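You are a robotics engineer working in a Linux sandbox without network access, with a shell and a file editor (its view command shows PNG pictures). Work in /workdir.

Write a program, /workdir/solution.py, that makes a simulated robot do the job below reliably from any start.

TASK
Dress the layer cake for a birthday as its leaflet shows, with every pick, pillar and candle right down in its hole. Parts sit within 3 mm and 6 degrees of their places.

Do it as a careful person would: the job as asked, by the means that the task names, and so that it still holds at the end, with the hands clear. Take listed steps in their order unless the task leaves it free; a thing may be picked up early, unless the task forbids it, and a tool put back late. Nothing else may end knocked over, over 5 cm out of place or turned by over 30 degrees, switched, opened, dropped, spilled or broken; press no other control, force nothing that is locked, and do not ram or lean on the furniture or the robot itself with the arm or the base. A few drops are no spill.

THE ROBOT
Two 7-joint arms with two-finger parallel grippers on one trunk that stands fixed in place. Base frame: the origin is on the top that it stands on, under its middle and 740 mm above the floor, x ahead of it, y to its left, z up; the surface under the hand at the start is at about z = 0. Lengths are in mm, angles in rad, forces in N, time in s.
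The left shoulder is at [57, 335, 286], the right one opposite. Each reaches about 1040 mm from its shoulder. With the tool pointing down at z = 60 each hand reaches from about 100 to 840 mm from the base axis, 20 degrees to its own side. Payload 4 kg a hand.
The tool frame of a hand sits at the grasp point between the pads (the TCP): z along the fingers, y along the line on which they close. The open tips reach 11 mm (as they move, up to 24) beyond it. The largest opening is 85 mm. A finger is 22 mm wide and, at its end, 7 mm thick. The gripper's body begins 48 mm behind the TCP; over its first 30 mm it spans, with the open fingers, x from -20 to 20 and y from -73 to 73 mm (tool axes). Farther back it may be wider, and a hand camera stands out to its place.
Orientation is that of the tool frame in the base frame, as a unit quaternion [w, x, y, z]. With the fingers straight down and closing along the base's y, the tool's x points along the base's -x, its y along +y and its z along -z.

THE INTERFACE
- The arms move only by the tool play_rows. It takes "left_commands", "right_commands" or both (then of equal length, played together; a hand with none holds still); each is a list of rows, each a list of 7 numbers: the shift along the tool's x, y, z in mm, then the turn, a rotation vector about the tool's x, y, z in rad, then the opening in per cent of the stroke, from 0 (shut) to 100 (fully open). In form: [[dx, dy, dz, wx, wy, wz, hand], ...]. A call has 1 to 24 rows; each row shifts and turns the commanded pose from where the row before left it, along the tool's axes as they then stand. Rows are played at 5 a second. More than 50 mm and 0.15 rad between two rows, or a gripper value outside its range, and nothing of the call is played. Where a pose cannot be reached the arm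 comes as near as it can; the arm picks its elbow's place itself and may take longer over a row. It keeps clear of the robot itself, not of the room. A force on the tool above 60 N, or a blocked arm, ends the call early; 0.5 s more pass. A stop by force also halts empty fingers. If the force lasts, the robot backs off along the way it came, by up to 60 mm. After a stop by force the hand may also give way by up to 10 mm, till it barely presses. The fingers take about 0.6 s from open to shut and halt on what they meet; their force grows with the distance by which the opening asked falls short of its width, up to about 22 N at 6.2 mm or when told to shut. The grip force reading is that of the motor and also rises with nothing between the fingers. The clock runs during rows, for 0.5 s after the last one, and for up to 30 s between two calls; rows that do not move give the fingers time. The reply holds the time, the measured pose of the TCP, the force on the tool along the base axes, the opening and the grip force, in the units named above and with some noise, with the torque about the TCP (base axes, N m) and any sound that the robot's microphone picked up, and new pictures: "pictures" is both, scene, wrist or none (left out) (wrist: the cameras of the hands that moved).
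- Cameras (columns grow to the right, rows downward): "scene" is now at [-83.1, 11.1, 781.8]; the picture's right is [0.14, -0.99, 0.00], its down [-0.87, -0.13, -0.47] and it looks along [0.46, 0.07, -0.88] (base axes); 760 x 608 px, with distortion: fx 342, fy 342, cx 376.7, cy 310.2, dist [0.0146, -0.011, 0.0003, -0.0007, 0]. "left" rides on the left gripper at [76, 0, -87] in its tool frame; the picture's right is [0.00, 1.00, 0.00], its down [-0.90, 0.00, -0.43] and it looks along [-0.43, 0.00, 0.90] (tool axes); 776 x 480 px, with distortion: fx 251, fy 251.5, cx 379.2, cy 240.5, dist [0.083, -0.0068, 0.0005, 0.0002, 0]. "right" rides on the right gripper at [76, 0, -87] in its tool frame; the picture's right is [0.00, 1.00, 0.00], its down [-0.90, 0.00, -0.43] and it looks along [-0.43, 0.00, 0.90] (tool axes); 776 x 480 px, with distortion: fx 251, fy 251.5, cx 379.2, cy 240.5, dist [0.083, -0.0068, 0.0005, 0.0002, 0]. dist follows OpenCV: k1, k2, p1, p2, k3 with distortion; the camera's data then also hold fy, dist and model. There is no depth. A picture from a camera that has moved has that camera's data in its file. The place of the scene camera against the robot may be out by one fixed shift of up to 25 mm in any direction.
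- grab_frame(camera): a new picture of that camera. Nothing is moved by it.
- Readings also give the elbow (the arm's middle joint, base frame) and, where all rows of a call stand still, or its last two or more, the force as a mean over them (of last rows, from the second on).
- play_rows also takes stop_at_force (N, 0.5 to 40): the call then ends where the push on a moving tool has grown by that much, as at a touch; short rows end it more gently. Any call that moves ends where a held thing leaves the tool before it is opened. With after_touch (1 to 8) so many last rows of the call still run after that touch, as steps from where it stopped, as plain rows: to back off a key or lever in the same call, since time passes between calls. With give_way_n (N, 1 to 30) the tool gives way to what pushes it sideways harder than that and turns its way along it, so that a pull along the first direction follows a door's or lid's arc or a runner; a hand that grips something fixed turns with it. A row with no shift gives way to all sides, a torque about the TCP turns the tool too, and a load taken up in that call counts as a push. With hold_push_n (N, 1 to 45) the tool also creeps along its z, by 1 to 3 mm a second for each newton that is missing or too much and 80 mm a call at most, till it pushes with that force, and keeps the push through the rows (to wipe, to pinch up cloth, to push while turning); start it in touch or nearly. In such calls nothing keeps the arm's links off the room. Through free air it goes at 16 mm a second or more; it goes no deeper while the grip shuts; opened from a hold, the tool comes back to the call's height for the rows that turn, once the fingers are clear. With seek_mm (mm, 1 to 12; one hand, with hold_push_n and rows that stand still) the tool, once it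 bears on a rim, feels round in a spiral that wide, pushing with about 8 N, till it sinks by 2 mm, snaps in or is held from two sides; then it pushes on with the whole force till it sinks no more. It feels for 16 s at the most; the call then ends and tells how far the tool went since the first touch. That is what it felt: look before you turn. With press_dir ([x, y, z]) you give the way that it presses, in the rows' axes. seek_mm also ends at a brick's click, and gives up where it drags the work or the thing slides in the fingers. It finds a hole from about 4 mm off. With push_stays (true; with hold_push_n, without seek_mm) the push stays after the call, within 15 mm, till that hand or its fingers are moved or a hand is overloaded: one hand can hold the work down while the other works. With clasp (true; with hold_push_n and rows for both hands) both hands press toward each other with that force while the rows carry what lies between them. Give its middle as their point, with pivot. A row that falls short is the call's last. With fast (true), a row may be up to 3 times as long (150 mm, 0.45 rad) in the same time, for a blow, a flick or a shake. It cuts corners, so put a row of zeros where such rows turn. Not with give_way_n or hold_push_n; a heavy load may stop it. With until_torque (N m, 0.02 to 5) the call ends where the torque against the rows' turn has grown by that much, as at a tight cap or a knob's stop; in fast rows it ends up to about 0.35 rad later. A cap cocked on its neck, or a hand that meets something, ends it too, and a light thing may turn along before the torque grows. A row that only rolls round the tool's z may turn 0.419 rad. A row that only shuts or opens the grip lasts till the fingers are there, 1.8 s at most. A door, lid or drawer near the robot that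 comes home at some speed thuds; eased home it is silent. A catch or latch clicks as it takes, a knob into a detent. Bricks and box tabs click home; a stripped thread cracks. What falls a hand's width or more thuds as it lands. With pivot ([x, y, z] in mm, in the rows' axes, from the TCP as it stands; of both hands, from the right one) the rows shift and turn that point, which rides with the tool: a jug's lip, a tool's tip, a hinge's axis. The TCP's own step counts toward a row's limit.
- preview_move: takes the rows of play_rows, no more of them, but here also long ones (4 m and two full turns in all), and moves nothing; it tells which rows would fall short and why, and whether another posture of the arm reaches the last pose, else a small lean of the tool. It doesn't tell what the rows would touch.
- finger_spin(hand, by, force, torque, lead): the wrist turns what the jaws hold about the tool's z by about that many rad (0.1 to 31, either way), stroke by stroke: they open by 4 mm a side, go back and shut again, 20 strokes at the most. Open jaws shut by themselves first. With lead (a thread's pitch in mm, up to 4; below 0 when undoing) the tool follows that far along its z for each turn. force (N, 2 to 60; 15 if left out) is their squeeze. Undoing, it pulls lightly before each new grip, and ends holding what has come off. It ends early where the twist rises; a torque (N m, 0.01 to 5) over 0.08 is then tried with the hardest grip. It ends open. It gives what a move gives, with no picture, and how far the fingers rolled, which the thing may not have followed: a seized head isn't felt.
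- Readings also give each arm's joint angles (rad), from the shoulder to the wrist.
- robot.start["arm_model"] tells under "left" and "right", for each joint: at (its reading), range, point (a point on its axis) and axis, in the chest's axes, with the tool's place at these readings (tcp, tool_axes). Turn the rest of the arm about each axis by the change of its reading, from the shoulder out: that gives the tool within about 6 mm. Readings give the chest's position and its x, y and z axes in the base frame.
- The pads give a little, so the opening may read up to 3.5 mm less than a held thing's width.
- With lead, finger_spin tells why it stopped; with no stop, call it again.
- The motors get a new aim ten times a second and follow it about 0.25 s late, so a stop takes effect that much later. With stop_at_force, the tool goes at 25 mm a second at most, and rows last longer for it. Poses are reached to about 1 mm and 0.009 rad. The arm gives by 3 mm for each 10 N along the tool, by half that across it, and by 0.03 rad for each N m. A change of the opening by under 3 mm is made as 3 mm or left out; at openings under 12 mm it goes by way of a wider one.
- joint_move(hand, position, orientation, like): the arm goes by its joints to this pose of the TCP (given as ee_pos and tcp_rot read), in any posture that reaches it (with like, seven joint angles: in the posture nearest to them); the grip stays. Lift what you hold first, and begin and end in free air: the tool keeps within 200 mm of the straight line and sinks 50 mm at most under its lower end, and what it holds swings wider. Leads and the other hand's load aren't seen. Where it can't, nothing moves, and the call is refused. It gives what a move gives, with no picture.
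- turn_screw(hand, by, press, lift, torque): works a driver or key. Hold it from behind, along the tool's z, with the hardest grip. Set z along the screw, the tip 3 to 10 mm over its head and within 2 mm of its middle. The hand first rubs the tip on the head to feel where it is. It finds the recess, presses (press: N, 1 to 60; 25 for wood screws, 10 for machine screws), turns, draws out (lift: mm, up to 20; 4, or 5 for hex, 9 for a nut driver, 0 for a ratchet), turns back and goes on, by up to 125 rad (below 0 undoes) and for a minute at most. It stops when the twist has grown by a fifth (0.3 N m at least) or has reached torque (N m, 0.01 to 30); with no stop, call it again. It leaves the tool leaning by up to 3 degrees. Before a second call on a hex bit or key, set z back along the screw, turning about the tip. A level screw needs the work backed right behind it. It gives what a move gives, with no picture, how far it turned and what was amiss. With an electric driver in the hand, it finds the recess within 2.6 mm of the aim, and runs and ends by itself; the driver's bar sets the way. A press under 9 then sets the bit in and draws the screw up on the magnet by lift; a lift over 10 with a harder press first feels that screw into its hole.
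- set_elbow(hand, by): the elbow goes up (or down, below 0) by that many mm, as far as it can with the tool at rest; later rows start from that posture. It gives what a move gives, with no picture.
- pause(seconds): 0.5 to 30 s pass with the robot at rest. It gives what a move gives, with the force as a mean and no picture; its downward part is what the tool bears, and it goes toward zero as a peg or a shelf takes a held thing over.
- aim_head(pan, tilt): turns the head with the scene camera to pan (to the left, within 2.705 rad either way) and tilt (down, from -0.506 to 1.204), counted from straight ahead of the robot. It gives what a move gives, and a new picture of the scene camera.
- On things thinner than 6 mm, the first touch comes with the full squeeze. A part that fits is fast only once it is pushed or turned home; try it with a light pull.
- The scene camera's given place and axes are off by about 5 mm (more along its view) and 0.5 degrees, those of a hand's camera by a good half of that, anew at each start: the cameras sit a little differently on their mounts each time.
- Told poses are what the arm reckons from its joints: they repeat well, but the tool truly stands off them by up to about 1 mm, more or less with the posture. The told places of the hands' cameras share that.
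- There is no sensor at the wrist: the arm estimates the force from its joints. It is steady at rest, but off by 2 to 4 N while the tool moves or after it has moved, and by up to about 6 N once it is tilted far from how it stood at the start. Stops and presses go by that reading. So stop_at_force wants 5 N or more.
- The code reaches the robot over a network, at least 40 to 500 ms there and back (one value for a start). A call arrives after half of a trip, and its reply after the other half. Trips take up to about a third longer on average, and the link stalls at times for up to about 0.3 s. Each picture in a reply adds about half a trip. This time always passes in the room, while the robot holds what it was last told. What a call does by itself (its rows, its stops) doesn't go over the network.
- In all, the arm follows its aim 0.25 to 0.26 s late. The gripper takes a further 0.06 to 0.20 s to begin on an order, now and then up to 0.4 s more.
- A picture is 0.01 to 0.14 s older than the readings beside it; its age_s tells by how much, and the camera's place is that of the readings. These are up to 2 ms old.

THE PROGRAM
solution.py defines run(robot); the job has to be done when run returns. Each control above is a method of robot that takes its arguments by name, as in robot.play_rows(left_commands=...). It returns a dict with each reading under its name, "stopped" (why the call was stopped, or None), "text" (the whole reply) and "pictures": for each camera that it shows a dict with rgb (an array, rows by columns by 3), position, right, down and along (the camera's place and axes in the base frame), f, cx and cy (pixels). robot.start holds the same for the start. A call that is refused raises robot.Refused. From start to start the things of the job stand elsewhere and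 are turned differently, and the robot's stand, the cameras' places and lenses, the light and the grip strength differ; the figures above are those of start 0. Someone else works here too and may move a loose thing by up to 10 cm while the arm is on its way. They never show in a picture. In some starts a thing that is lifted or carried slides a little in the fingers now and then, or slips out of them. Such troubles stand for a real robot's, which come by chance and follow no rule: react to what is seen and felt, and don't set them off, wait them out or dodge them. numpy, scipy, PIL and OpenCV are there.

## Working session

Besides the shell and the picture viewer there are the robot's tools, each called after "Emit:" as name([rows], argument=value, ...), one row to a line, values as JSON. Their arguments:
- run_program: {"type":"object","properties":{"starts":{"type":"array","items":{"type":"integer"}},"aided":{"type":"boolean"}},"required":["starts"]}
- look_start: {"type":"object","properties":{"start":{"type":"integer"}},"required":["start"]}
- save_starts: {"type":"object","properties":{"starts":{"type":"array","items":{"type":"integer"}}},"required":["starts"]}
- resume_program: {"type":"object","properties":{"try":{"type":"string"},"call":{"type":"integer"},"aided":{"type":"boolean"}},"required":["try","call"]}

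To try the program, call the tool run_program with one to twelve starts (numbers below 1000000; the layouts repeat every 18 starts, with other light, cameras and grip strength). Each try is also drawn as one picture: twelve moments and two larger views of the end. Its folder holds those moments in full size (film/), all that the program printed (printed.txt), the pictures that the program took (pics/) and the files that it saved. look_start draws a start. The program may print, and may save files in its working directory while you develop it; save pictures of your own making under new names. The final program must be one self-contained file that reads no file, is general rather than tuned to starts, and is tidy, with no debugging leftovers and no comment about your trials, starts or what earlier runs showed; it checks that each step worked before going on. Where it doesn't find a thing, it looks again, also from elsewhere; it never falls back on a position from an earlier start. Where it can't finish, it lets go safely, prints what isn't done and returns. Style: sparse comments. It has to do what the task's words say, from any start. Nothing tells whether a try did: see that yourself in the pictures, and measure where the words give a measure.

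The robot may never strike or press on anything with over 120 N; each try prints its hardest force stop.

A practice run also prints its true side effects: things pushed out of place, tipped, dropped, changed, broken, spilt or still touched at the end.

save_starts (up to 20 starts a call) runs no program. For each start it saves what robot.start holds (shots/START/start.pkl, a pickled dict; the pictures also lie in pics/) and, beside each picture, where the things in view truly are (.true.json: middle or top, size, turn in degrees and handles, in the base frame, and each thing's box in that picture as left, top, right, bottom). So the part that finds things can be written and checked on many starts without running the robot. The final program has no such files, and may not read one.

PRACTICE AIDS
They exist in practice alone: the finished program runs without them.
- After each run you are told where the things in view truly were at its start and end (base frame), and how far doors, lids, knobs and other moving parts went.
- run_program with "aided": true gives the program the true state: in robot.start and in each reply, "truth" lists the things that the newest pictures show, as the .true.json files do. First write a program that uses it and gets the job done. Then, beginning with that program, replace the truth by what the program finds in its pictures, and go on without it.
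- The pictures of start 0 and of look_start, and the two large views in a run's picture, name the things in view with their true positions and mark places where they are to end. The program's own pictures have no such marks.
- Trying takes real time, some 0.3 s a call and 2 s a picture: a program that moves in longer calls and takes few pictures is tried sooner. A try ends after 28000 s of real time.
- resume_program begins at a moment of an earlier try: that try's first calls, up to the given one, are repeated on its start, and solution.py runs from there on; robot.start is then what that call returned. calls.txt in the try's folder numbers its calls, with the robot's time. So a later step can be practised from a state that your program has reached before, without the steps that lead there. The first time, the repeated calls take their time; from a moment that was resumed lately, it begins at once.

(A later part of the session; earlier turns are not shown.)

```bash
cd /workdir && cat src/g_survey.py; cat xlog.py
```

```text
# ---------------------------------------------------------------- knowing the table

COUNTS = {PLATE: 1, BIG_RACK: 1, SMALL_RACK: 1, HEXAGON: 3, HIVE: 1, BEE: 6, PILLAR: 3, HOLDER: 3, CANDLE: 3}
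RACK_SEATS = {PILLAR: (BIG_RACK, grid((-52, 52), (-55, 0, 55), 7)),
              CANDLE: (SMALL_RACK, grid((-24, 24), (-50, 0, 50), 6))}
SURFACES = {CAKE: CAKE_TOP, PLATE: PLATE_TOP, BIG_RACK: 42, SMALL_RACK: 28}
SURE = 0.65
# A sign of a thing: its colour at some place and, once that is judged, the merit of its best pose.
Lead = collections.namedtuple("Lead", "kind place strength merit pose level")


class Survey:
    def __init__(self, robot):
        self.robot = robot
        self.things = [Thing(TRUNK, np.eye(4)), Thing(HEAD, np.eye(4))]
        self.arms = [Arm(robot, name, self.things) for name in ("left", "right")]
        self.arms[0].other, self.arms[1].other = self.arms[::-1]
        self.cameras = {name: Camera(name) for name in ("scene", "left", "right")}
        self.views = [View(camera, robot.start["pictures"][name], self.arms) for name, camera in self.cameras.items()]
        self.cake = self.leaflet = self.table = self.last_seen = None
        self.refuted = []

    def all(self, kind):
        return [thing for thing in self.things if thing.kind is kind]

    def around(self, *but):
        """The things that may hide others."""
        return [thing for thing in self.things if thing.kind is not HEAD and thing not in but]

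    def add(self, kind, pose):
        self.things.append(Thing(kind, pose))
        return self.things[-1]

    def snap(self, *arms):
        reply = arms[0].call("play_rows", pictures="wrist", **{arm.name + "_commands": [arm.stay()] for arm in arms})
        views = [View(self.cameras[arm.name], reply["pictures"][arm.name], self.arms) for arm in arms]
        record(self, views, reply)  #dev
        return views

    def overview(self):
        reply = self.robot.grab_frame(camera="scene")
        view = View(self.cameras["scene"], reply["pictures"]["scene"], self.arms)
        record(self, [view], reply)  #dev
        return view

    def clear_sight(self):
        """Gets the hands out of the scene camera's sight of the cake."""
        ends = [(-80, 0, 780), self.cake.centre + 250 * Z]
        for arm in self.arms:
            arm.make_way(np.vstack([balls_along(self.cake.centre, end, 110, 12) for end in ends]))

    def aim_camera(self, points, far, slant, arms=None, apart=(), but=(), roll=None):
        """Brings a free hand's camera to aim at the first point and show as many as may be of the others.

        It looks from about slant degrees off the vertical, and from elsewhere than the views in apart."""
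        busy = [arm.bulk(arm.q) for arm in self.arms if arm.held]
        target = points[0]
        lean, bearing, reach = combos(rad(np.arange(4, 75, 13)), rad(np.arange(0, 360, 30)), far * np.array([1, 1.2, 1.45]))
        back = heading(bearing) * np.sin(lean)[:, None] + Z * np.cos(lean)[:, None]
        eyes = target + back * reach[:, None]
        probes = points[:, None] + unit(eyes[:, None] - points)[:, :, None] * np.geomspace(4, 200, 18)[:, None]
        seen = (distance(probes, self.around(*but), far=3.0) > 1).all(-1)
        for balls in busy:
            seen &= ball_gap(np.insert(probes, 3, 0, -1), balls) > 0
        cost = 1.5 * np.abs(lean - rad(slant)) + 3 * (reach / far - 1) + 3 * ~seen[:, 0]
        for view in apart:
            cost += 4 * np.maximum((1.0 if busy else 0.6) - norm(back - unit(view.eye - target)), 0)
        rolls = rad(np.arange(0, 360, 30))
        cameras = frame(eyes[:, None], -back[:, None], heading(rolls)) @ turn("x", -0.36)
        x, y, z = np.moveaxis(apply(inv(cameras), points), -1, 0)
        cost = cost[:, None] + 5 - 5 * ((np.abs(x) < 1.1 * z) & (np.abs(y + 0.35 * z) < 0.45 * z) & seen[:, None]).mean(-1)
        if roll is not None:
            cost = cost + 2 * np.abs(wrap(rolls - roll))
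        order = np.argsort(cost.ravel())[:1500]
        poses, cost = (cameras @ inv(CAMERA_IN_HAND)).reshape(-1, 4, 4)[order], cost.ravel()[order]
        options = []
        for arm in arms or [arm for arm in self.arms if not arm.held]:
            hand = arm.hand(poses)[:, ::3]
            free = (height(hand) > TRAVEL_HEIGHT - 10) & (room(hand, arm.obstacles()) > 20)
            for balls in busy:
                free[free] = ball_gap(hand[free], np.vstack([balls[::2] + [0, 0, up, 0] for up in (-50, 0, 50, 100)])) > 30
            totals = cost[free] + 0.6 * arm.awkwardness(poses[free])
            options += [(total, arm, pose) for total, pose in zip(totals, poses[free]) if total < 25]
        for _, arm, pose in sorted(options, key=lambda option: option[0])[:50]:
            if arm.try_travel(pose[None], bool(busy)):
                return arm
        raise NoWay("there is no place to look from")

    def look(self, points, far=200, slant=20, **options):
        return self.snap(self.aim_camera(points, far, slant, **options))[0]

    def find_cake(self, view):
        """The cake's pose as one view from above tells it, the height included."""
        things = [thing for thing in self.around() if thing.kind in (TRUNK, LEAFLET)]
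        poses = upright(*combos(np.arange(100, 650, 10.0), np.arange(-450, 450, 10.0), 0, 0))
        pose = poses[Evidence([view], things).vote(CAKE.dots[:2], poses).argmax()]
        doubt = np.array([20, 20, 20, 0.002, 0.002, 0.3])
        pose = fit(CAKE_SHAPE, pose, [view], things, doubt, spans=(12, 8, 6, 4, 3))[0]
        fits = [fit(CAKE, pose @ turn("z", yaw), [view], things, doubt / 4) for yaw in rad(np.arange(0, 120, 5.0))]
        return max(fits, key=lambda found: found[1] + len(rings_in(view, found[0], [])) / 9 * (found[1] > 0.45))[0]

    def find_leaflet(self, views):
        things = self.around(self.leaflet)
        yaw, ahead, aside = combos(rad(np.arange(-84, 85, 4.0)), np.arange(120, 420, 10.0), np.arange(-300, 301, 12.0))
        poses = shift(self.cake.pose[:3, 3]) @ turn("z", yaw) @ shift(stack(ahead, aside, 0))
        pose = poses[Evidence(views, things).vote(LEAFLET.dots, poses, 3).argmax()]
        return fit(LEAFLET, pose, views, things, standing(20), exact=0, spans=(16, 12, 8, 6, 4, 3))[0]

    def find_table(self, views):
        """The work place: the table's grey top from its near, right corner to the wall and the next place."""
        fixed = [self.things[0], self.leaflet]
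        reach = Floor(0, lambda cells: (distance(cells + 12 * Z, fixed) > -6) & (norm(cells) < 850))
        grey = Evidence(views, self.around()).share("table", 0, reach) > 0.6
        patches, _ = ndimage.label(ndimage.binary_opening(grey, iterations=4))
        wide = (patches > 0) & (np.bincount(patches.ravel())[patches] > 4000)
        corner = np.percentile(reach.points[wide[reach.inside]], 0.5, axis=0)
        note("  table", corner, corner - self.cake.pose[:3, 3])  #dev
        self.add(NEXT_PLACE, shift(corner))
        return Floor(0, lambda cells: reach.inside & ((cells > corner + 12) & (cells < corner + WORK_PLACE))[..., :2].all(-1))

    def calibrate_hand(self, arm):
        views = []
        for far, slant, roll in ((220, 5, 0), (160, 30, 45), (170, 30, 90), (160, 17, 135), (170, 30, 180)):
            top = apply(self.cake.pose, np.vstack([CAKE_TOP * Z, BEE_HOLES]))
            views.append(self.look(top, far, slant, arms=[arm], apart=views, roll=rad(90 + roll * arm.side)))
            if len(views) == 1:
                steps = np.arange(-30, 31, 2.0)
                poses = self.cake.pose @ upright(*combos(steps, steps, 0, rad([0, 60])))
                self.cake.pose = poses[Evidence(views, []).vote(CAKE.dots, poses).argmax()]
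        doubt = np.r_[loose(4, 0.007), 20, 20, 0.3, 0.002, 0.002, 0.2]
        cake = calibrate(self.cameras[arm.name], views, self.cake.pose, [], doubt)
        self.cake.pose = upright(cake[0, 3], cake[1, 3], 0, yaw_of(cake))
        self.cameras[arm.name].doubt = 1.0
        self.views += views

    def get_bearings(self):
        """Finds the cake, the leaflet and the table, and calibrates all cameras on the cake's holes."""
        def shift_camera(by):
            scene.camera.mount = shift(by @ scene.told[:3, :3]) @ scene.camera.mount

        scene = self.overview()
        self.things[2:], self.views = [], [scene]
        first = self.find_cake(scene)
        shift_camera(-first[2, 3] * Z)
        first[2, 3] = 0
        self.cake = self.add(CAKE, first)
        self.cake.placed = True
        self.leaflet = self.add(LEAFLET, self.find_leaflet([scene]) @ shift(-15 * X))
        for arm in self.arms:
            self.calibrate_hand(arm)
        shift_camera(self.cake.pose[:3, 3] - first[:3, 3])
        calibrate(scene.camera, [scene], self.cake.pose, [], np.r_[loose(25, 0.006), loose(0.01, 1e-4)])
        scene.camera.doubt = 4.0
        self.clear_sight()
        self.views.append(self.overview())
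        if self.track_cake(self.views[-1]):
            raise Trouble("the cake was moved while it was measured")
        self.leaflet.pose = self.find_leaflet(self.views)
        self.table = self.find_table(self.views)

    def track_cake(self, view):
        """Follows the cake, with all that is on it, if a view shows that it was moved; tells whether so."""
        def judge(pose):
            self.cake.move_to(pose)
            pose, match, count = fit(CAKE, pose, [view], self.around(self.cake), standing(5))
            return pose, match * count / (count + 30)

        old = self.cake.pose
        best = stayed = judge(old)
        if stayed[1] < 0.42:
            steps = np.arange(-120, 121, 5.0)
            poses = shift(grid(steps, steps, 0)) @ old
            pose = poses[Evidence([view], self.things[:1]).vote(CAKE.dots[:2], poses).argmax()]
            pose = fit(CAKE_SHAPE, pose, [view], self.things[:1], standing(10), spans=(8, 6, 4, 3))[0]
            best = max((judge(pose @ turn("z", yaw)) for yaw in rad(np.arange(-60, 60, 5.0))), key=lambda pair: pair[1])
        pose = best[0] if best[1] > stayed[1] + 0.08 else stayed[0]
        change = untwist(inv(old) @ pose)
        moved = best[1] > 0.3 and (norm(change[:3]) > 4 or abs(change[5]) > 0.04)
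        note("  cake %.2f %.2f" % (stayed[1], best[1]), change[:3], np.degrees(change[5]).round(1), "MOVED" * int(moved))  #dev
        self.cake.move_to(pose if moved else old)
        return moved

    def best_views(self, point, views, most=3):
        things = [thing for thing in self.around() if norm(thing.centre - point) > 12]
        near = point + np.vstack([np.eye(3), -np.eye(3)]) * 6
        sharp = np.array([view.shows(near, things).mean() * view.scale(point) for view in views])
        return [views[i] for i in np.argsort(-sharp)[:most] if sharp[i] > 0]

    def missing(self):
        return [kind for kind, count in COUNTS.items() if len(self.all(kind)) < count]

    def seated(self, kind):
        """The parts that may stand in their rack."""
        rack_kind, seats = RACK_SEATS[kind]
        for seat in [seat for stand in self.all(rack_kind) for seat in apply(stand.pose, seats)]:
            things = [thing for thing in self.around() if norm(thing.pose[:3, 3] - seat) > 10]
            views = self.best_views(seat + kind.centre, self.views)
            if views and len(things) == len(self.around()):
                pose, match, count = fit(kind, shift(seat), views, things, standing(3, 0.01))
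                vote = np.mean([agreement(kind, pose, view, things)[0] for view in views])
                yield Lead(kind, seat + kind.centre + 20 * Z, vote, (match + vote) / 2 * count / (count + 15), pose, None)

    def resting(self, kind, support, fresh):
        """The things that may rest on a support, or else on the table; those in the fresh views are judged."""
        floor, things = self.table, self.rivals(kind)
        if support:
            floor = Floor(support.pose[2, 3] + SURFACES[support.kind], lambda cells: distance(cells - Z, [support]) < 0)
        evidence = Evidence(self.views, [thing for thing in things if thing.centre[2] > floor.level or not support])
        colour, radius, spot, _, rests = SPOTTING[kind]
        level = floor.level + (spot if rests[0][0] == 0 else min(radius, 9))
        found = []
        for place, strength in evidence.spots(colour, radius, level, floor)[:2 * COUNTS[kind] + 5]:
            sharp = evidence.sharpness(place + ring(0, radius / 2, 6)).mean(1)
            merit, pose = 0, None
            if sharp[-fresh:].max() > min(0.75, 9 / radius) and distance(place, found) > 1:
                merit, pose = identify(kind, place, floor.level, evidence, things)
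                if merit > 0 and norm(floor.points[:, :2] - Thing(kind, pose).centre[:2]).min() > 4:
                    merit = 0
                found += [Thing(kind, pose)] * int(merit > 0.55)
            yield Lead(kind, place, strength * (0.3 if sharp.max() > 1 else 1), merit, pose, floor.level)

    def rivals(self, kind):
        """The things whose room a new one can't have; a holder gives way, as it may be a pillar's end."""
        return [thing for thing in self.around() if kind is not PILLAR or thing.kind is not HOLDER]

    def clashes(self, thing):
        others = [other for other in self.rivals(thing.kind) if other is not thing]
        inside = distance(apply(thing.pose, thing.kind.balls[:, :3]), [t for t in others if t.kind not in SURFACES]) < -1
        return distance(thing.centre, others) < 2 or inside.mean() > 0.25

    def find(self, anywhere, fresh):
        """Adds the unknown things that the last, fresh views show; returns the leads that want a closer look."""
        open_leads = []
        for tier in ((PLATE, BIG_RACK), (SMALL_RACK, HEXAGON, HIVE), (BEE,), (PILLAR,), (HOLDER, CANDLE)):
            leads = []
            for kind in [kind for kind in tier if kind in self.missing()]:
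                supports = [thing for thing in self.things if anywhere and kind in STEMS and thing.kind in SURFACES]
                leads += [lead for support in [None] + supports for lead in self.resting(kind, support, fresh)]
                leads += self.seated(kind) if kind in RACK_SEATS else []
            for lead in sorted(leads, key=lambda lead: -lead.merit):
                thing = Thing(lead.kind, lead.pose)
                doubts = sum(lead.kind is kind and norm(lead.place - place) < 25 for kind, place in self.refuted)
                if lead.merit > 0.2: note("  cand", lead.kind.name, round(lead.merit, 2), thing.centre.round(), lead.pose[2, 2].round(2))  #dev
                if lead.merit > 0.36 + 0.15 * doubts and lead.kind in self.missing() and not self.clashes(thing):
                    thing.level, thing.merit = lead.level, lead.merit
                    thing.views = self.best_views(thing.centre, self.views)
                    self.things.append(thing)
            open_leads += leads
            self.things[:] = [t for t in self.things if t.kind is not HOLDER or t.placed or not self.clashes(t)]
        return [lead for lead in open_leads
                if lead.kind in self.missing() and lead.strength > 0 and distance(lead.place, self.around()) > 0]

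    def explore(self, leads, tried):
        """Looks at the most promising place: one with a lead, or one that no view shows well."""
        points = self.table.points[::7] + 8 * Z
        points = points[distance(points, self.around()) > 5]
        weight = 1e-4 + np.exp(-(Evidence(self.views, self.around()).sharpness(points).max(0) / 0.45) ** 2)
        if self.last_seen is not None:
            weight *= 0.05 + 2 / (1 + (norm(points[:, :2] - self.last_seen[:2]) / 130) ** 3)
        points = np.vstack([points] + [lead.place for lead in leads])
        weight = np.append(weight, [600 * (lead.strength + lead.merit) ** 2 for lead in leads])
        known = np.array([thing.centre for thing in self.things if thing.kind in COUNTS or thing is self.cake])
        weight /= (1 + (norm(points[:, None] - known).min(1) / 220) ** 4) * (1 + (norm(points) / 620) ** 8)
        for place in tried:
            weight *= 0.15 + 0.85 * ramp(norm(points - place), 20, 80)
        points = points[self.arms[0].random.choice(len(points), 300, p=weight / weight.sum())]
        apart = norm(points[:, None] - points)
        best = ((apart < 130).sum(1) + (apart < 10).sum(1)).argmax()
        tried.append(points[best])
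        earlier = [view for view in self.views[-6:] if view.scale(points[best]) > 0.9]
        note("  explore", points[best].round(), [kind.name for kind in self.missing()])  #dev
        return self.look(np.vstack([points[best], points[apart[best] < 200][:40]]), 200, 10, apart=earlier)

    def search(self, kinds, looks, anywhere):
        """Looks round till all things of some kinds are known; tells whether they are."""
        tried, fresh = [], len(self.views)
        while True:
            leads = self.find(anywhere, fresh)
            if not set(kinds) & set(self.missing()) or len(tried) >= looks:
                return not set(kinds) & set(self.missing())
            with contextlib.suppress(NoWay):
                view = self.explore(leads, tried)
                scene = self.overview()
                if self.track_cake(scene):
                    self.views = []
                self.review(view)
                self.views += [scene, view] if len(tried) % 4 == 0 or not self.views else [view]
            fresh = 1

    def forget(self, thing, place):
        """Gives up a thing that may now be near some place, and the pictures that show where it was."""
        note("  lost", thing.kind.name, thing.centre)  #dev
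        self.things.remove(thing)
        self.last_seen, self.views = place, []

    def lose(self, thing):
        self.refuted.append((thing.kind, thing.centre))
        self.forget(thing, thing.centre)

    def review(self, view, *but):
        """Forgets the loose things that a view shows to be gone."""
        for thing in self.around(*but):
            if thing.kind in COUNTS and not thing.placed and view.scale(thing.centre) > 0.7:
                vote, shown = agreement(thing.kind, thing.pose, view, self.around(thing))
                if shown > 0.7 and vote < -0.8 + 0.6 * (thing.kind is HOLDER):
                    self.lose(thing)
                elif shown > 0.5 and thing.merit < SURE and not self.reconsider(thing, view):
                    self.things.remove(thing)

    def reconsider(self, thing, view):
        """Tries all the ways in which a part may lie, with one more view; tells whether it is there."""
        if thing.level is None or thing.kind not in STEMS:
            return True
        things = self.around(thing)
        views = [view] + thing.views[:3] * int(agreement(thing.kind, thing.pose, view, things)[0] > -0.3)
        spot = apply(thing.pose, SPOTTING[thing.kind][2] * Z[None])[0]
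        merit, pose = identify(thing.kind, spot, thing.level, Evidence(views, things), things, [thing.pose])
        note("  anew", thing.kind.name, thing.centre.round(), "%.2f -> %.2f" % (thing.merit, merit), change(thing.pose, pose, thing.kind) if merit else "")  #dev
        if merit > 0.28:
            thing.pose, thing.merit, thing.views = pose, merit, self.best_views(spot, views)
        return merit > 0.28

    def refit(self, thing, views, doubt=4.0):
        """Fits a thing to fresh views; tells whether they bear it out."""
        kind, things = thing.kind, self.around(thing)
        doubt = standing(doubt) if thing.placed else usual_doubt(kind, thing.pose, doubt)
        pose, match, count = fit(kind, thing.pose, views, things, doubt)
        vote, shown = max((agreement(kind, pose, view, things) for view in views), key=lambda pair: pair[1])
        note("  refit", kind.name, "match %.2f n %d vote %.2f shown %.2f" % (match, count, vote, shown), change(thing.pose, pose, kind))  #dev
        if count < 20:
            return vote > -0.3
        thing.merit = (match + vote) / 2
        if match < 0.3 or thing.merit < 0.2 and not thing.placed:
            return False
        unmoved = norm(Thing(kind, pose).centre - thing.centre) < 5
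        thing.views = views + thing.views[:2] if unmoved and not thing.placed else views
        thing.move_to(fit(kind, pose, thing.views, things, doubt, spans=(2, 1.2, 0.8))[0])
        return True

    def fit_grip(self, arm, views, doubt):
        """How a part sits in the hand, also after it has slid there, and how well the views bear that out."""
        kind, things = arm.held.kind, self.around(arm.held)
        pads = shift((finger_reach(arm.width) - 6) * Z)
        across, along, tilt = combos((0, -5, 5), (0, 5, -5, 10), (0, -0.25, 0.25))
        fits = []
        for slide in pads @ shift(stack(across, 0, along)) @ turn("y", tilt) @ inv(pads):
            fits.append(fit(kind, slide @ arm.grip, views, things, doubt, arm, len(views)))
            if fits[0][1] > 0.62:
                break
        grip, match, count = max(fits, key=lambda found: found[1] + 0.05 * (found is fits[0]))
        note("  grip", kind.name, "match %.2f (%.2f) n %d" % (match, fits[0][1], count), change(arm.grip, grip, kind))  #dev
        return grip, match


import pickle,time,traceback,os
np.set_printoptions(precision=1,suppress=True,linewidth=200)
DEV=dict(job=None,truth=[],t=0,log=None,n=0,calls=0,quiet=False)
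def note(*a):
    s=' '.join(str(x) for x in a)
    if DEV['log']: DEV['log'].write('%4d %3d %3d %s\n'%(DEV['t'],DEV['calls'],DEV['n'],s)); DEV['log'].flush()
    elif not DEV['quiet']: print(s)
def kname(kind): return next(k for k,v in globals().items() if v is kind)
def record(S,views,reply):
    if not DEV['log']: return
    for w in views:
        d={k:v for k,v in vars(w).items() if k not in('rgb','colours','camera','raw')}
        d.update(camera=w.camera.name,jpg=cv2.imencode('.jpg',w.raw[...,::-1],[cv2.IMWRITE_JPEG_QUALITY,97,cv2.IMWRITE_JPEG_SAMPLING_FACTOR,cv2.IMWRITE_JPEG_SAMPLING_FACTOR_444])[1])
        st=dict(view=d,cams={k:dict(vars(c)) for k,c in S.cameras.items()},things=[(kname(t.kind),t.pose.copy(),t.placed) for t in S.things],
                arms=[dict(pose=a.pose,q=a.q,width=a.width,grip=a.grip,held=S.things.index(a.held) if a.held in S.things else None) for a in S.arms],truth=reply.get('truth'),t=DEV['t'])
        with open('views.pkl','ab') as f: pickle.dump(st,f)
        DEV['n']+=1
def change(a,b,kind):
    return 'd %s %s'%(apply(b,kind.centre[None])[0]-apply(a,kind.centre[None])[0],np.degrees(a[:3,:3]@untwist(inv(a)@b)[3:]))
def truth(th):
    c=th.centre; s='at %s yaw %.0f tilt %.0f'%(c,np.degrees(yaw_of(th.pose)),np.degrees(np.arccos(th.pose[2,2].clip(-1,1))))
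    tr=[t for t in DEV['truth'] or [] if t['name'].split()[-1]==th.kind.name.split()[-1] and t['name']!='layer cake']
    if tr:
        t=min(tr,key=lambda t:norm(c-t['centre']))
        if norm(c-t['centre'])<40: s+=' TRUE %s yaw %s tilt %s'%(np.array(t['centre'])-c,t['yaw'],t['tilt'])
    return s
class Spy:
    def __init__(s,r): s.r=r; s.Refused=r.Refused; s.start=r.start
    def __getattr__(s,k):
        def f(**a):
            try: o=getattr(s.r,k)(**a)
            except s.Refused as e: note('REFUSED',k,e); raise
            DEV['calls']+=1; DEV['t']=o.get('time',DEV['t'])
            if o.get('truth'): DEV['truth']=o['truth']
            if o.get('stopped'): note('STOP',k,o['stopped'])
            return o
        return f
def watch(job):
    DEV.update(job=job,log=open('log.txt','w'))
    job.robot=Spy(job.robot)
    for a in job.arms: a.robot=job.robot
    record(job,job.views,job.robot.start)
def surveyed(job):
    note('SURVEYED missing',[k.name for k in job.missing()],'cpu',round(time.process_time()))
    for c in job.cameras.values(): note(c.name,untwist(c.mount)*[1,1,1,1e3,1e3,1e3])
    if os.path.exists('/workdir/ONLY_SURVEY'): raise Trouble('survey only')
    _insist=job.insist
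    def insist(action,tries):
        try: return _insist(action,tries)
        except Trouble as e:
            note('GAVE UP',e)
            if sum(t.placed for t in job.things)>7 or any(t.placed for t in job.all(PILLAR)) or all(t.placed for t in job.all(BEE)) and len(job.all(BEE))==6: raise
            DEV['gaveup']=DEV.get('gaveup',0)+1
            if DEV['gaveup']>2: raise
    if DEV['truth']: job.insist=insist
```

```bash
cd /workdir && ls runs | tail -30; ls runs/019_start1; cat hv.py; cat ins.py; cat ds.py
```

```text
011_start58
011_start59
011_start60
011_start61
011_start62
011_start63
012_start72
012_start73
012_start74
012_start75
012_start76
012_start77
013_start87
013_start90
014_start0
014_start10
014_start3
015_start0
015_start1
015_start10
015_start3
016_start12
017_start0
018_start0
019_start0
019_start1
019_start2
019_start3
019_start4
019_start5
calls.txt
film
film.png
log.txt
pics
printed.txt
solution.py
views.pkl
"""held views: python hv.py RUN N i j k ... -> crops around the held thing (or place) in those records"""
import sys
from ds import *
def state(D,i,n,S=None):
    st=D[i]; S=S or Job(fake.Fake(n%18))
    for k,c in st['cams'].items(): vars(S.cameras[k]).update(c)
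    S.things[:]=[]
    for k,p,pl in st['things']: S.things.append(Thing(getattr(lib,k),p.copy())); S.things[-1].placed=pl
    if S.all(CAKE): S.cake=S.all(CAKE)[0]; S.leaflet=S.all(LEAFLET)[0]
    for a,d in zip(S.arms,st['arms']):
        a.pose,a.q,a.width,a.grip=d['pose'],d['q'],d['width'],d['grip']; a.held=S.things[d['held']] if d['held'] is not None else None
    return S
def crop(D,i,n,near=None,mm=55,size=300,draw=True):
    S=state(D,i,n); v=mkview(S,D[i])
    th=min(S.things[4:],key=lambda t:norm(t.centre-near)) if near is not None else next(a.held for a in S.arms if a.held)
    c=th.centre if near is None else np.array(near,float); u=v.project(c).round(); half=int(mm*v.scale(c)); k=size/(2*half)
    im=cv2.resize(cv2.getRectSubPix(v.raw,(2*half,2*half),tuple(map(float,u-.5))),(size,size),interpolation=cv2.INTER_CUBIC)
    if draw:
        p,_,_=outline(th.kind,th.pose,v,S.around(th))
        for a in (v.project(apply(th.pose,p))-u+half+.5)*k-.5: cv2.circle(im,tuple((a*16).round().astype(int).tolist()),10,(255,0,0),-1,cv2.LINE_AA,4)
    cv2.putText(im,'%d %s t%d'%(i,v.camera.name,D[i]['t']),(2,12),0,.45,(0,0,255),1); return im
def data(run,n): return stream(f'/workdir/runs/{run}_start{n}/views.pkl')
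if __name__=='__main__':
    run,n=sys.argv[1],int(sys.argv[2]); D=data(run,n); ims=[]; near=None; mm=55
    for a in sys.argv[3:]:
        if a=='held': near=None
        elif a[0]=='w': mm=int(a[1:])
        elif ',' in a: near=np.array(eval(a),float)
        else:
            for i in (range(int(a.split('-')[0]),int(a.split('-')[1])+1) if '-' in a else [int(a)]): ims.append(crop(D,i,n,near,mm))
    sheet(ims,5)
import sys,re
run=sys.argv[1]; kinds=sys.argv[2].split(',')
for n in sys.argv[3:]:
    L=open(f'/workdir/runs/{run}_start{n}/log.txt').read().splitlines(); kind=None; cur=None; lastgrip=''
    for i,l in enumerate(L):
        b=l[13:].strip(); w=l.split()
        if len(w)<4: continue
        b=' '.join(w[3:])
        if b.startswith('grip '): kind=w[4]; lastgrip=b[b.index('match')+6:]
        if b.startswith('tip'):
            if cur: print(cur)
            cur=None
            if kind in kinds: cur='%s v%s %s [%s] |'%(n,w[2],kind,lastgrip.split(' d ')[0])
        elif cur:
            if b.startswith('felt'): cur+=' felt %.1f'%float(w[4])
            elif b.startswith('free'): cur+=' free'
            elif b.startswith('stopped'): cur+=' stop '+w[4][:4]
            elif b.startswith('grip') and ' off ' not in cur and 'G' not in cur: cur+=' G '+lastgrip.split(' d ')[0]
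            elif b.startswith('off') and ' off ' not in cur: cur+=' '+b.replace('[ ','[')
            elif b.startswith('seated'): cur+=' SEATED '+w[4]+' '+(b[b.index('TRUE'):].split(' yaw')[0]+' t'+w[-1] if 'TRUE' in b else '')
            elif b.startswith('!!'): cur+=' '+b[:44]; print(cur); cur=None
            elif b.startswith('=='): print(cur); cur=None
    if cur: print(cur)
from lib import *
import pickle,json
from geo import show
np.set_printoptions(precision=2,suppress=True,linewidth=200)
class Rb:
    def __init__(s,o): s.start=o
def start_views(n):
    o=pickle.load(open(f'/workdir/shots/{n}/start.pkl','rb')); arms=[Arm(Rb(o),k,[]) for k in('left','right')]
    return [View(Camera(k),o['pictures'][k],arms) for k in('scene','left','right')]
def truth(n): return json.load(open(f'/workdir/shots/{n}/pics/000_scene.true.json'))['things']
def overlay(v,kind,pose,things=(),k=3,half=None,img=None,label=''):
    c=apply(pose,kind.centre[None])[0]; u=v.project(c).round(); half=half or int(kind.radius*v.scale(c)*1.05+8)
    k=k if img is None else img/(2*half)
    im=cv2.resize(cv2.getRectSubPix(v.raw,(2*half,2*half),tuple(map(float,u-.5))),None,fx=k,fy=k,interpolation=cv2.INTER_CUBIC)
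    p,n,col=outline(kind,pose,v,things)
    for a in (v.project(apply(pose,p))-u+half+.5)*k-.5: cv2.circle(im,tuple((a*16).round().astype(int).tolist()),10,(255,0,0),-1,cv2.LINE_AA,4)
    cv2.putText(im,label,(2,11),0,.4,(0,0,255),1); return im
import lib,fake
def load(run,n,name='views.pkl'):
    d=pickle.load(open(f'/workdir/runs/{run}_start{n}/{name}','rb')); S=Survey(fake.Fake(n%18))
    for k,c in d['cams'].items(): vars(S.cameras[k]).update(c)
    S.views=[]
    for w in d['views']:
        v=View.__new__(View); vars(v).update(w); v.camera=S.cameras[w['camera']]; S.views.append(v)
    S.things[:]=[Thing(getattr(lib,k),p) for k,p in d['things']]; S.cake=S.all(CAKE)[0]; S.leaflet=S.all(LEAFLET)[0]
    return S
def report(S,n):
    out=[]
    for t in truth(n%18)[1:]:
        c=[x for x in S.things if x.kind.name.split()[-1]==t['name'].split()[-1] and x.kind is not CAKE]
        if not c: out.append(t['name']+' MISSING'); continue
        x=min(c,key=lambda x:norm(x.centre-t['centre'])); e=norm(x.centre-t['centre']); tl=np.degrees(np.arccos(x.pose[2,2].clip(-1,1)))
        if e>3.5 or abs(tl-t['tilt'])>8: out.append(f"{t['name']} {t['centre']} off {e:.0f} tilt {tl:.0f}/{t['tilt']}")
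    return out
def mosaic(S,views=None,z=8,step=1.5,box=(-200,720,-620,680),marks=True):
    views=views or S.views
    xs=np.arange(box[1],box[0],-step); ys=np.arange(box[3],box[2],-step)
    P=stack(*np.meshgrid(xs,ys,indexing='ij'),z)
    E=Evidence(views,[t for t in S.things if t.kind in (TRUNK,CAKE,LEAFLET)]); best=np.zeros(P.shape[:2]); im=np.zeros(P.shape,np.uint8)
    for v,f in zip(views,E.free):
        e=Evidence([],[]); e.views=[v]; e.free=[f]; s=e.sharpness(P)[0]; m=s>best; best[m]=s[m]; im[m]=(lookup(v.raw,v.project(P[m]))*v.camera.gain).clip(0,255)
    if marks:
        for t in S.things:
            if t.kind in COUNTS:
                px=lambda p:(int((box[3]-p[1])/step),int((box[1]-p[0])/step))
                cv2.circle(im,px(t.centre),int(t.kind.radius/step),(255,0,0),1); cv2.putText(im,t.kind.name[:3],px(t.centre+[0,-t.kind.radius,0]),0,.4,(0,0,255),1)
    return im
import glob
def stream(path):
    out=[]
    with open(path,'rb') as f:
        while True:
            try: out.append(pickle.load(f))
            except Exception: return out
def mkview(S,st):
    w=dict(st['view']); v=View.__new__(View); jpg=w.pop('jpg'); name=w.pop('camera'); vars(v).update(w); v.camera=S.cameras[name]; v.raw=cv2.imdecode(jpg,1)[...,::-1].copy(); return v
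def load2(run,n,upto=None,fixed=False,first=0,cls=None):
    """state at record upto (inclusive), with views first..upto"""
    D=stream(f'/workdir/runs/{run}_start{n}/views.pkl'); D=D[:None if upto is None else upto+1]; st=D[-1]
    S=(cls or Survey)(fake.Fake(n%18))
    for k,c in st['cams'].items(): vars(S.cameras[k]).update(c)
    S.views=[mkview(S,d) for d in D[first:]]
    S.things[:]=[]
    for k,p,pl in st['things']:
        if not fixed or k in('TRUNK','HEAD','CAKE','LEAFLET'): S.things.append(Thing(getattr(lib,k),p)); S.things[-1].placed=pl
    if S.all(CAKE): S.cake=S.all(CAKE)[0]; S.leaflet=S.all(LEAFLET)[0]
    for a,d in zip(S.arms,st['arms']):
        a.pose,a.q,a.width,a.grip=d['pose'],d['q'],d['width'],d['grip']; a.held=S.things[d['held']] if d['held'] is not None and not fixed else None
    S.D=D
    return S
def sheet(ims,cols,name='a'):
    h=max(i.shape[0] for i in ims); w=max(i.shape[1] for i in ims); ims=[np.pad(i,((0,h-i.shape[0]),(0,w-i.shape[1]),(0,0))) for i in ims]
    while len(ims)%cols: ims.append(0*ims[0])
    cv2.imwrite(f'/workdir/v/{name}.png',np.vstack([np.hstack(ims[i:i+cols]) for i in range(0,len(ims),cols)])[...,::-1])
def at(S,p,k=3,half=45,size=230):
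    out=[]; p=np.array(p,float); th=min(S.things[4:],key=lambda t:norm(t.centre-p))
    sh=[v.shows(p+ring(0,6,6),[t for t in S.around() if t.kind not in STEMS]).mean()*v.scale(p) for v in S.views]
    for i in np.argsort(sh)[::-1][:k]:
        v=S.views[i]; out.append(overlay(v,th.kind,th.pose,S.around(th),half=int(half*v.scale(p)),img=size,label='%d %.2f %s'%(i,v.scale(p),th.kind.name))[:size,:size])
    return out
```

```bash
cd /workdir && awk '/== hexagon/{f=1} /== hive/{f=0} f' runs/019_start1/log.txt | grep -v -E "cake 0\.|settle|side off" | cut -c1-210 | head -90
```

```text
2429 1281 344 == hexagon cake at [ 104.3 -215.6   18. ] yaw 34 tilt 0 TRUE [ 0.7 -0.4  0. ] yaw -115.0 tilt 0
2436 1283 345   refit hexagon cake match 0.69 n 114 vote 0.83 shown 1.00 d [ 0.3  0.1 -0. ] [-0. -0.  1.]
2444 1286 345   plan left place w 50 gap 15.0 [ 0.  -0.3 -1. ] [ 5.4  0.  35.2] [-0.3  0.  -1. ]
2452 1288 346   refit hexagon cake match 0.76 n 184 vote 0.83 shown 1.00 d [ 0.   0.1 -0. ] [-0.  -0.  -0.6]
2456 1290 347   refit hexagon cake match 0.73 n 357 vote 0.77 shown 1.00 d [-0.  -0.2 -0. ] [-0. -0. -0.]
2470 1300 347   closed 45.6 [-0.4  0.4 -0.8] [1.5 0.1 0.8] at [ 104.6 -215.7   17.9] yaw 35 tilt 0 TRUE [ 0.4 -0.3  0.1] yaw -115.0 tilt 0
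2476 1303 348   grip hexagon cake match 0.67 (0.67) n 375 d [-2.2 -0.9  6.4] [ 0.2 -0.7  0.1]
2487 1307 349   grip hexagon cake match 0.60 (0.60) n 369 d [-3.3 -0.1  7.1] [ 1.  -0.5  0.3]
2489 1308 350   refit plate match 0.64 n 236 vote 0.46 shown 0.68 d [ 0.4  1.8 -0. ] [-0.  -0.   3.8]
2505 1312 352   refit plate match 0.65 n 160 vote 0.62 shown 0.40 d [-0.1 -0.3  0. ] [ 0.  -0.   0.2]
2505 1312 352   grip hexagon cake match 0.51 (0.51) n 651 d [-1.5  0.   2.5] [-0.6 -2.6 -1.5]
2510 1314 354   refit plate match 0.65 n 142 vote 0.67 shown 0.38 d [ 0.1 -0.   0. ] [ 0.  -0.   0.1]
2510 1314 354   grip hexagon cake match 0.52 (0.52) n 655 d [-0.1  0.   0.3] [-0.6  1.3 -0.5]
2523 1322 354   tip at [373.6  31.8 159.6] yaw -103 tilt 0 TRUE [ 1.4 -1.8 -0.6] yaw 105.0 tilt 1
2531 1330 354    free [-2.6 -2.5 -2.7 -2.4 -1.6 -1.7 -0.6  0.4] [-1.1 -0.8  0.4] [ 0.7 -0.3 -0.6]
2536 1335 354    free [0.9 0.8 0.8 1.  1.5] [-0.7 -0.7  1.5] [ 0.5 -0.2 -1. ]
2538 1336 356   refit plate match 0.41 n 169 vote 0.41 shown 0.45 d [0.2 0.8 0. ] [0.  0.  1.2]
2538 1336 356   grip hexagon cake match 0.57 (0.39) n 569 d [-3.1  0.  -1.9] [0.6 4.7 1.4]
2538 1336 356   off [ 0.6 -1.8  2.1] [ 3.7 -2.5 -2.9]
2544 1339 358   refit plate match 0.66 n 158 vote 0.44 shown 0.46 d [ 0.1 -0.9  0. ] [ 0.  -0.  -1.6]
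2544 1339 358   grip hexagon cake match 0.52 (0.52) n 627 d [ 1.5 -0.  -2.4] [ 0.1 -1.6  0.5]
2549 1341 360   refit plate match 0.66 n 151 vote 0.48 shown 0.38 d [-0.2  0.   0. ] [0. 0. 0.]
2549 1341 360   grip hexagon cake match 0.53 (0.53) n 624 d [-0.4  0.1 -0. ] [-0.2 -0.  -0.9]
2554 1342 360   tip at [374.   31.8 160.6] yaw -103 tilt 0 TRUE [ 2.  -1.8 -0.6] yaw 105.0 tilt 2
2563 1350 360    free [-1.4 -1.9 -2.6 -2.5 -3.6 -1.6 -2.1 -1.5] [-0.2 -0.6 -1.5] [ 0.6  0.3 -0.8]
2566 1353 360    felt 0.7999999999999998 [-1.3 -1.4] [ 0.8 -1.5  2.6] [ 0.   0.1 -0.5] None
2567 1354 362   refit plate match 0.49 n 157 vote 0.67 shown 0.34 d [-0.4  0.2  0. ] [0.  0.  2.4]
2567 1354 362   grip hexagon cake match 0.61 (0.36) n 575 d [-1.6 -0.2 -3.8] [1.1 1.6 0.1]
2567 1354 362   off [ 1.7 -0.4  5. ] [ 1.7 -0.  -3.2]
2574 1357 364   refit plate match 0.65 n 155 vote 0.47 shown 0.41 d [ 0.7 -0.3  0. ] [ 0.   0.  -2.5]
2574 1357 364   grip hexagon cake match 0.56 (0.56) n 594 d [ 0.4 -0.4 -0.6] [0.1 1.1 0.4]
2579 1359 366   refit plate match 0.65 n 158 vote 0.52 shown 0.41 d [-0.  -0.1  0. ] [-0.   0.  -0.2]
2579 1359 366   grip hexagon cake match 0.57 (0.57) n 600 d [-0.   0.3 -0.3] [ 0.  -0.9 -0.2]
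2585 1361 366   tip at [375.3  31.4 160.4] yaw -103 tilt 0 TRUE [ 1.7 -1.4 -1.4] yaw 106.0 tilt 4
2594 1369 366    free [-1.1 -1.1 -1.8 -0.6  0.7  1.3  1.1  1.4] [-0.5 -1.6  1.4] [ 0.4 -0.2 -0.5]
2599 1374 366    free [1.1 1.1 1.5 1.  2. ] [ 0.6 -1.6  2. ] [ 0.8  0.1 -0.3]
2600 1375 368   refit plate match 0.43 n 154 vote 0.63 shown 0.32 d [-0.6  0.1  0. ] [ 0.   0.  -1.8]
2600 1375 368   grip hexagon cake match 0.63 (0.50) n 426 d [ 1.3 -0.4  3.7] [1.6 2.5 0. ]
2600 1375 368   off [-1.9  3.4 -4.1] [2.9 0.2 2.2]
2607 1378 370   refit plate match 0.69 n 168 vote 0.67 shown 0.48 d [ 0.6 -0.3 -0. ] [-0.  -0.   3.3]
2607 1378 370   grip hexagon cake match 0.54 (0.44) n 563 d [-4.2  0.  -6. ] [-0.4  2.7  1.5]
2607 1378 370 !!  the hexagon cake has slid in the fingers
2613 1380 371   grip hexagon cake match 0.61 (0.61) n 352 d [-1.6  0.7  2. ] [-0.4 -0.3 -0.8]
2623 1384 372 !!  the hexagon cake can't be brought to its place
2625 1385 373   grip hexagon cake match 0.62 (0.62) n 361 d [-1.1 -0.2  2.1] [-1.3 -0.7 -1.4]
2637 1389 374   lost hexagon cake [544.7 329.5  28.3]
2641 1392 374 !!  the hexagon cake has to be gripped anew
2641 1393 375   explore [463. 279.   8.] ['hexagon cake']
2648 1396 377 == hexagon cake at [ 235.9 -148.    18. ] yaw 52 tilt 0 TRUE [1.1 1.  0. ] yaw -99.0 tilt 0
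2657 1398 378   refit hexagon cake match 0.73 n 222 vote 0.82 shown 1.00 d [ 0.3  1.  -0. ] [-0.   0.  -0.4]
2661 1399 378   plan left place w 50 gap 15.0 [-0. -0. -1.] [-0.  -0.  35.2] [-0. -0. -1.]
2664 1401 379   refit hexagon cake match 0.72 n 109 vote 0.87 shown 1.00 d [ 0.4  0.3 -0. ] [ 0.   0.  -0.4]
2668 1403 380   refit hexagon cake match 0.68 n 120 vote 0.71 shown 1.00 d [ 0.1  0.1 -0. ] [0.  0.  0.2]
2678 1409 380   closed 45.1 [-0.2  0.1 -0.2] [-1.7 -1.3 -0.5] at [ 236.6 -146.7   17.9] yaw 52 tilt 0 TRUE [ 0.4 -1.3  0.1] yaw -98.0 tilt 0
2682 1412 381   grip hexagon cake match 0.63 (0.63) n 147 d [-2.3  0.2  2.9] [ 1.  -0.2 -1.2]
2688 1414 382   grip hexagon cake match 0.77 (0.55) n 83 d [-6.9 -0.1  7.4] [ 0.  -3.8 -0.1]
2690 1415 383   refit plate match 0.64 n 156 vote 0.30 shown 0.45 d [ 0.3 -0.4 -0. ] [-0.  -0.   0.1]
2699 1419 385   refit plate match 0.70 n 159 vote 0.49 shown 0.37 d [-0.   0.1  0. ] [ 0.   0.  -0.2]
2699 1419 385   grip hexagon cake match 0.48 (0.48) n 450 d [-1.1 -1.2  1.1] [-2.4 -1.  -2.2]
2704 1421 387   refit plate match 0.67 n 166 vote 0.45 shown 0.40 d [0.1 0.1 0. ] [ 0.   0.  -0.1]
2704 1421 387   grip hexagon cake match 0.51 (0.51) n 446 d [-0.2 -0.5 -0. ] [-0.5 -0.6 -0.6]
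2711 1424 387   tip at [374.7  31.2 160. ] yaw 77 tilt 0 TRUE [ 0.3 -2.2  1. ] yaw -76.0 tilt 3
2719 1432 387    free [-0.9 -0.1 -1.4 -1.1 -2.9 -0.8 -1.2 -0.7] [-1.   0.  -0.7] [ 0.6 -0.5  1.2]
2725 1437 387    free [0.7 1.  1.5 1.3 1.4] [-0.1 -2.4  1.4] [ 0.9 -0.2  0.7]
2726 1438 389   refit plate match 0.33 n 153 vote 0.42 shown 0.41 d [-1.2  0.8  0. ] [ 0.   0.  -1.7]
2726 1438 389   grip hexagon cake match 0.65 (0.65) n 446 d [-0.1  0.  -1.3] [-0.6  2.3  1.6]
2726 1438 389   off [ 1.  -3.1  1.4] [-1.5  1.8 -0. ]
2731 1441 391   refit plate match 0.67 n 159 vote 0.54 shown 0.37 d [ 1.2 -0.9  0. ] [-0.  -0.   1.9]
2731 1441 391   grip hexagon cake match 0.58 (0.58) n 533 d [ 0.6 -0.  -0.4] [ 0.2 -0.3 -0.4]
2743 1449 391   tip at [374.1  31.8 160.2] yaw 77 tilt 1 TRUE [-0.1 -2.8  0.8] yaw -75.0 tilt 3
2751 1457 391    free [-1.2 -1.3 -1.2 -0.4 -0.2 -0.4 -1.2 -1.3] [-0.2 -1.5 -1.3] [ 0.5 -0.5  0.8]
2757 1462 391    free [-1.4 -1.8 -0.1  0.7  0.7] [ 1.5 -0.7  0.7] [ 0.6 -0.4  0.9]
2758 1463 393   refit plate match 0.59 n 168 vote 0.56 shown 0.45 d [ 0.6 -0.5  0. ] [ 0.  0. -0.]
2758 1463 393   grip hexagon cake match 0.62 (0.62) n 547 d [-0.6 -0.2 -1.6] [0.6 3.3 0.6]
2758 1463 393   off [1.6 1.4 1.3] [-2.8  1.  -1. ]
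2765 1466 395   refit plate match 0.64 n 209 vote 0.50 shown 0.64 d [-0.   0.3 -0. ] [-0.  -0.  -0.3]
2765 1466 395   seated 0.68 n 424 at [373.6  31.  150.7] yaw 76 tilt 0 TRUE [ 0.4 -1.   1.3] yaw -74.0 tilt 0
2765 1466 395   off [ 0.2  1.2 -0. ] [-0.7 -0.1 -1. ]
2765 1467 396 == hexagon cake at [552.6 330.2  18. ] yaw 11 tilt 0 TRUE [ 0.4 -0.2  0. ] yaw 160.0 tilt 0
2770 1468 396   plan left place w 50 gap 15.0 [ 0. -0. -1.] [-0.   0.  35.2] [-0. -0. -1.]
2773 1470 397   refit hexagon cake match 0.72 n 109 vote 0.87 shown 1.00 d [-0.4 -0.5 -0. ] [ 0.   0.  -0.5]
2777 1472 398   refit hexagon cake match 0.69 n 120 vote 0.71 shown 1.00 d [-0.2  0.4 -0. ] [ 0.   0.  -0.2]
2789 1480 398   closed 44.9 [ 0.5  0.  -0.2] [0.7 1.  0.7] at [552.1 330.1  17.9] yaw 11 tilt 0 TRUE [ 0.9 -1.1  0.1] yaw 161.0 tilt 0
2794 1483 399   grip hexagon cake match 0.64 (0.64) n 194 d [-3.   0.4  3.5] [ 0.2 -0.2 -1. ]
2800 1485 400   grip hexagon cake match 0.69 (0.60) n 83 d [-6.6 -0.4  7.9] [-0.6 -3.5 -0. ]
2802 1486 401   refit plate match 0.69 n 150 vote 0.47 shown 0.46 d [ 0.5 -0.9 -0. ] [ 0.  -0.   0.5]
2810 1490 403   refit plate match 0.69 n 138 vote 0.63 shown 0.34 d [-0.4  0.1  0. ] [-0.   0.  -0.3]
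2810 1490 403   grip hexagon cake match 0.41 (0.41) n 309 d [ 0.2  0.  -0.2] [-2.2 -1.8  0.1]
2810 1490 403 !!  the hexagon cake can't be made out in the hand
2815 1492 404   grip hexagon cake match 0.61 (0.61) n 195 d [-1.9 -0.5  3.2] [-0.5 -0.3 -1.1]
```

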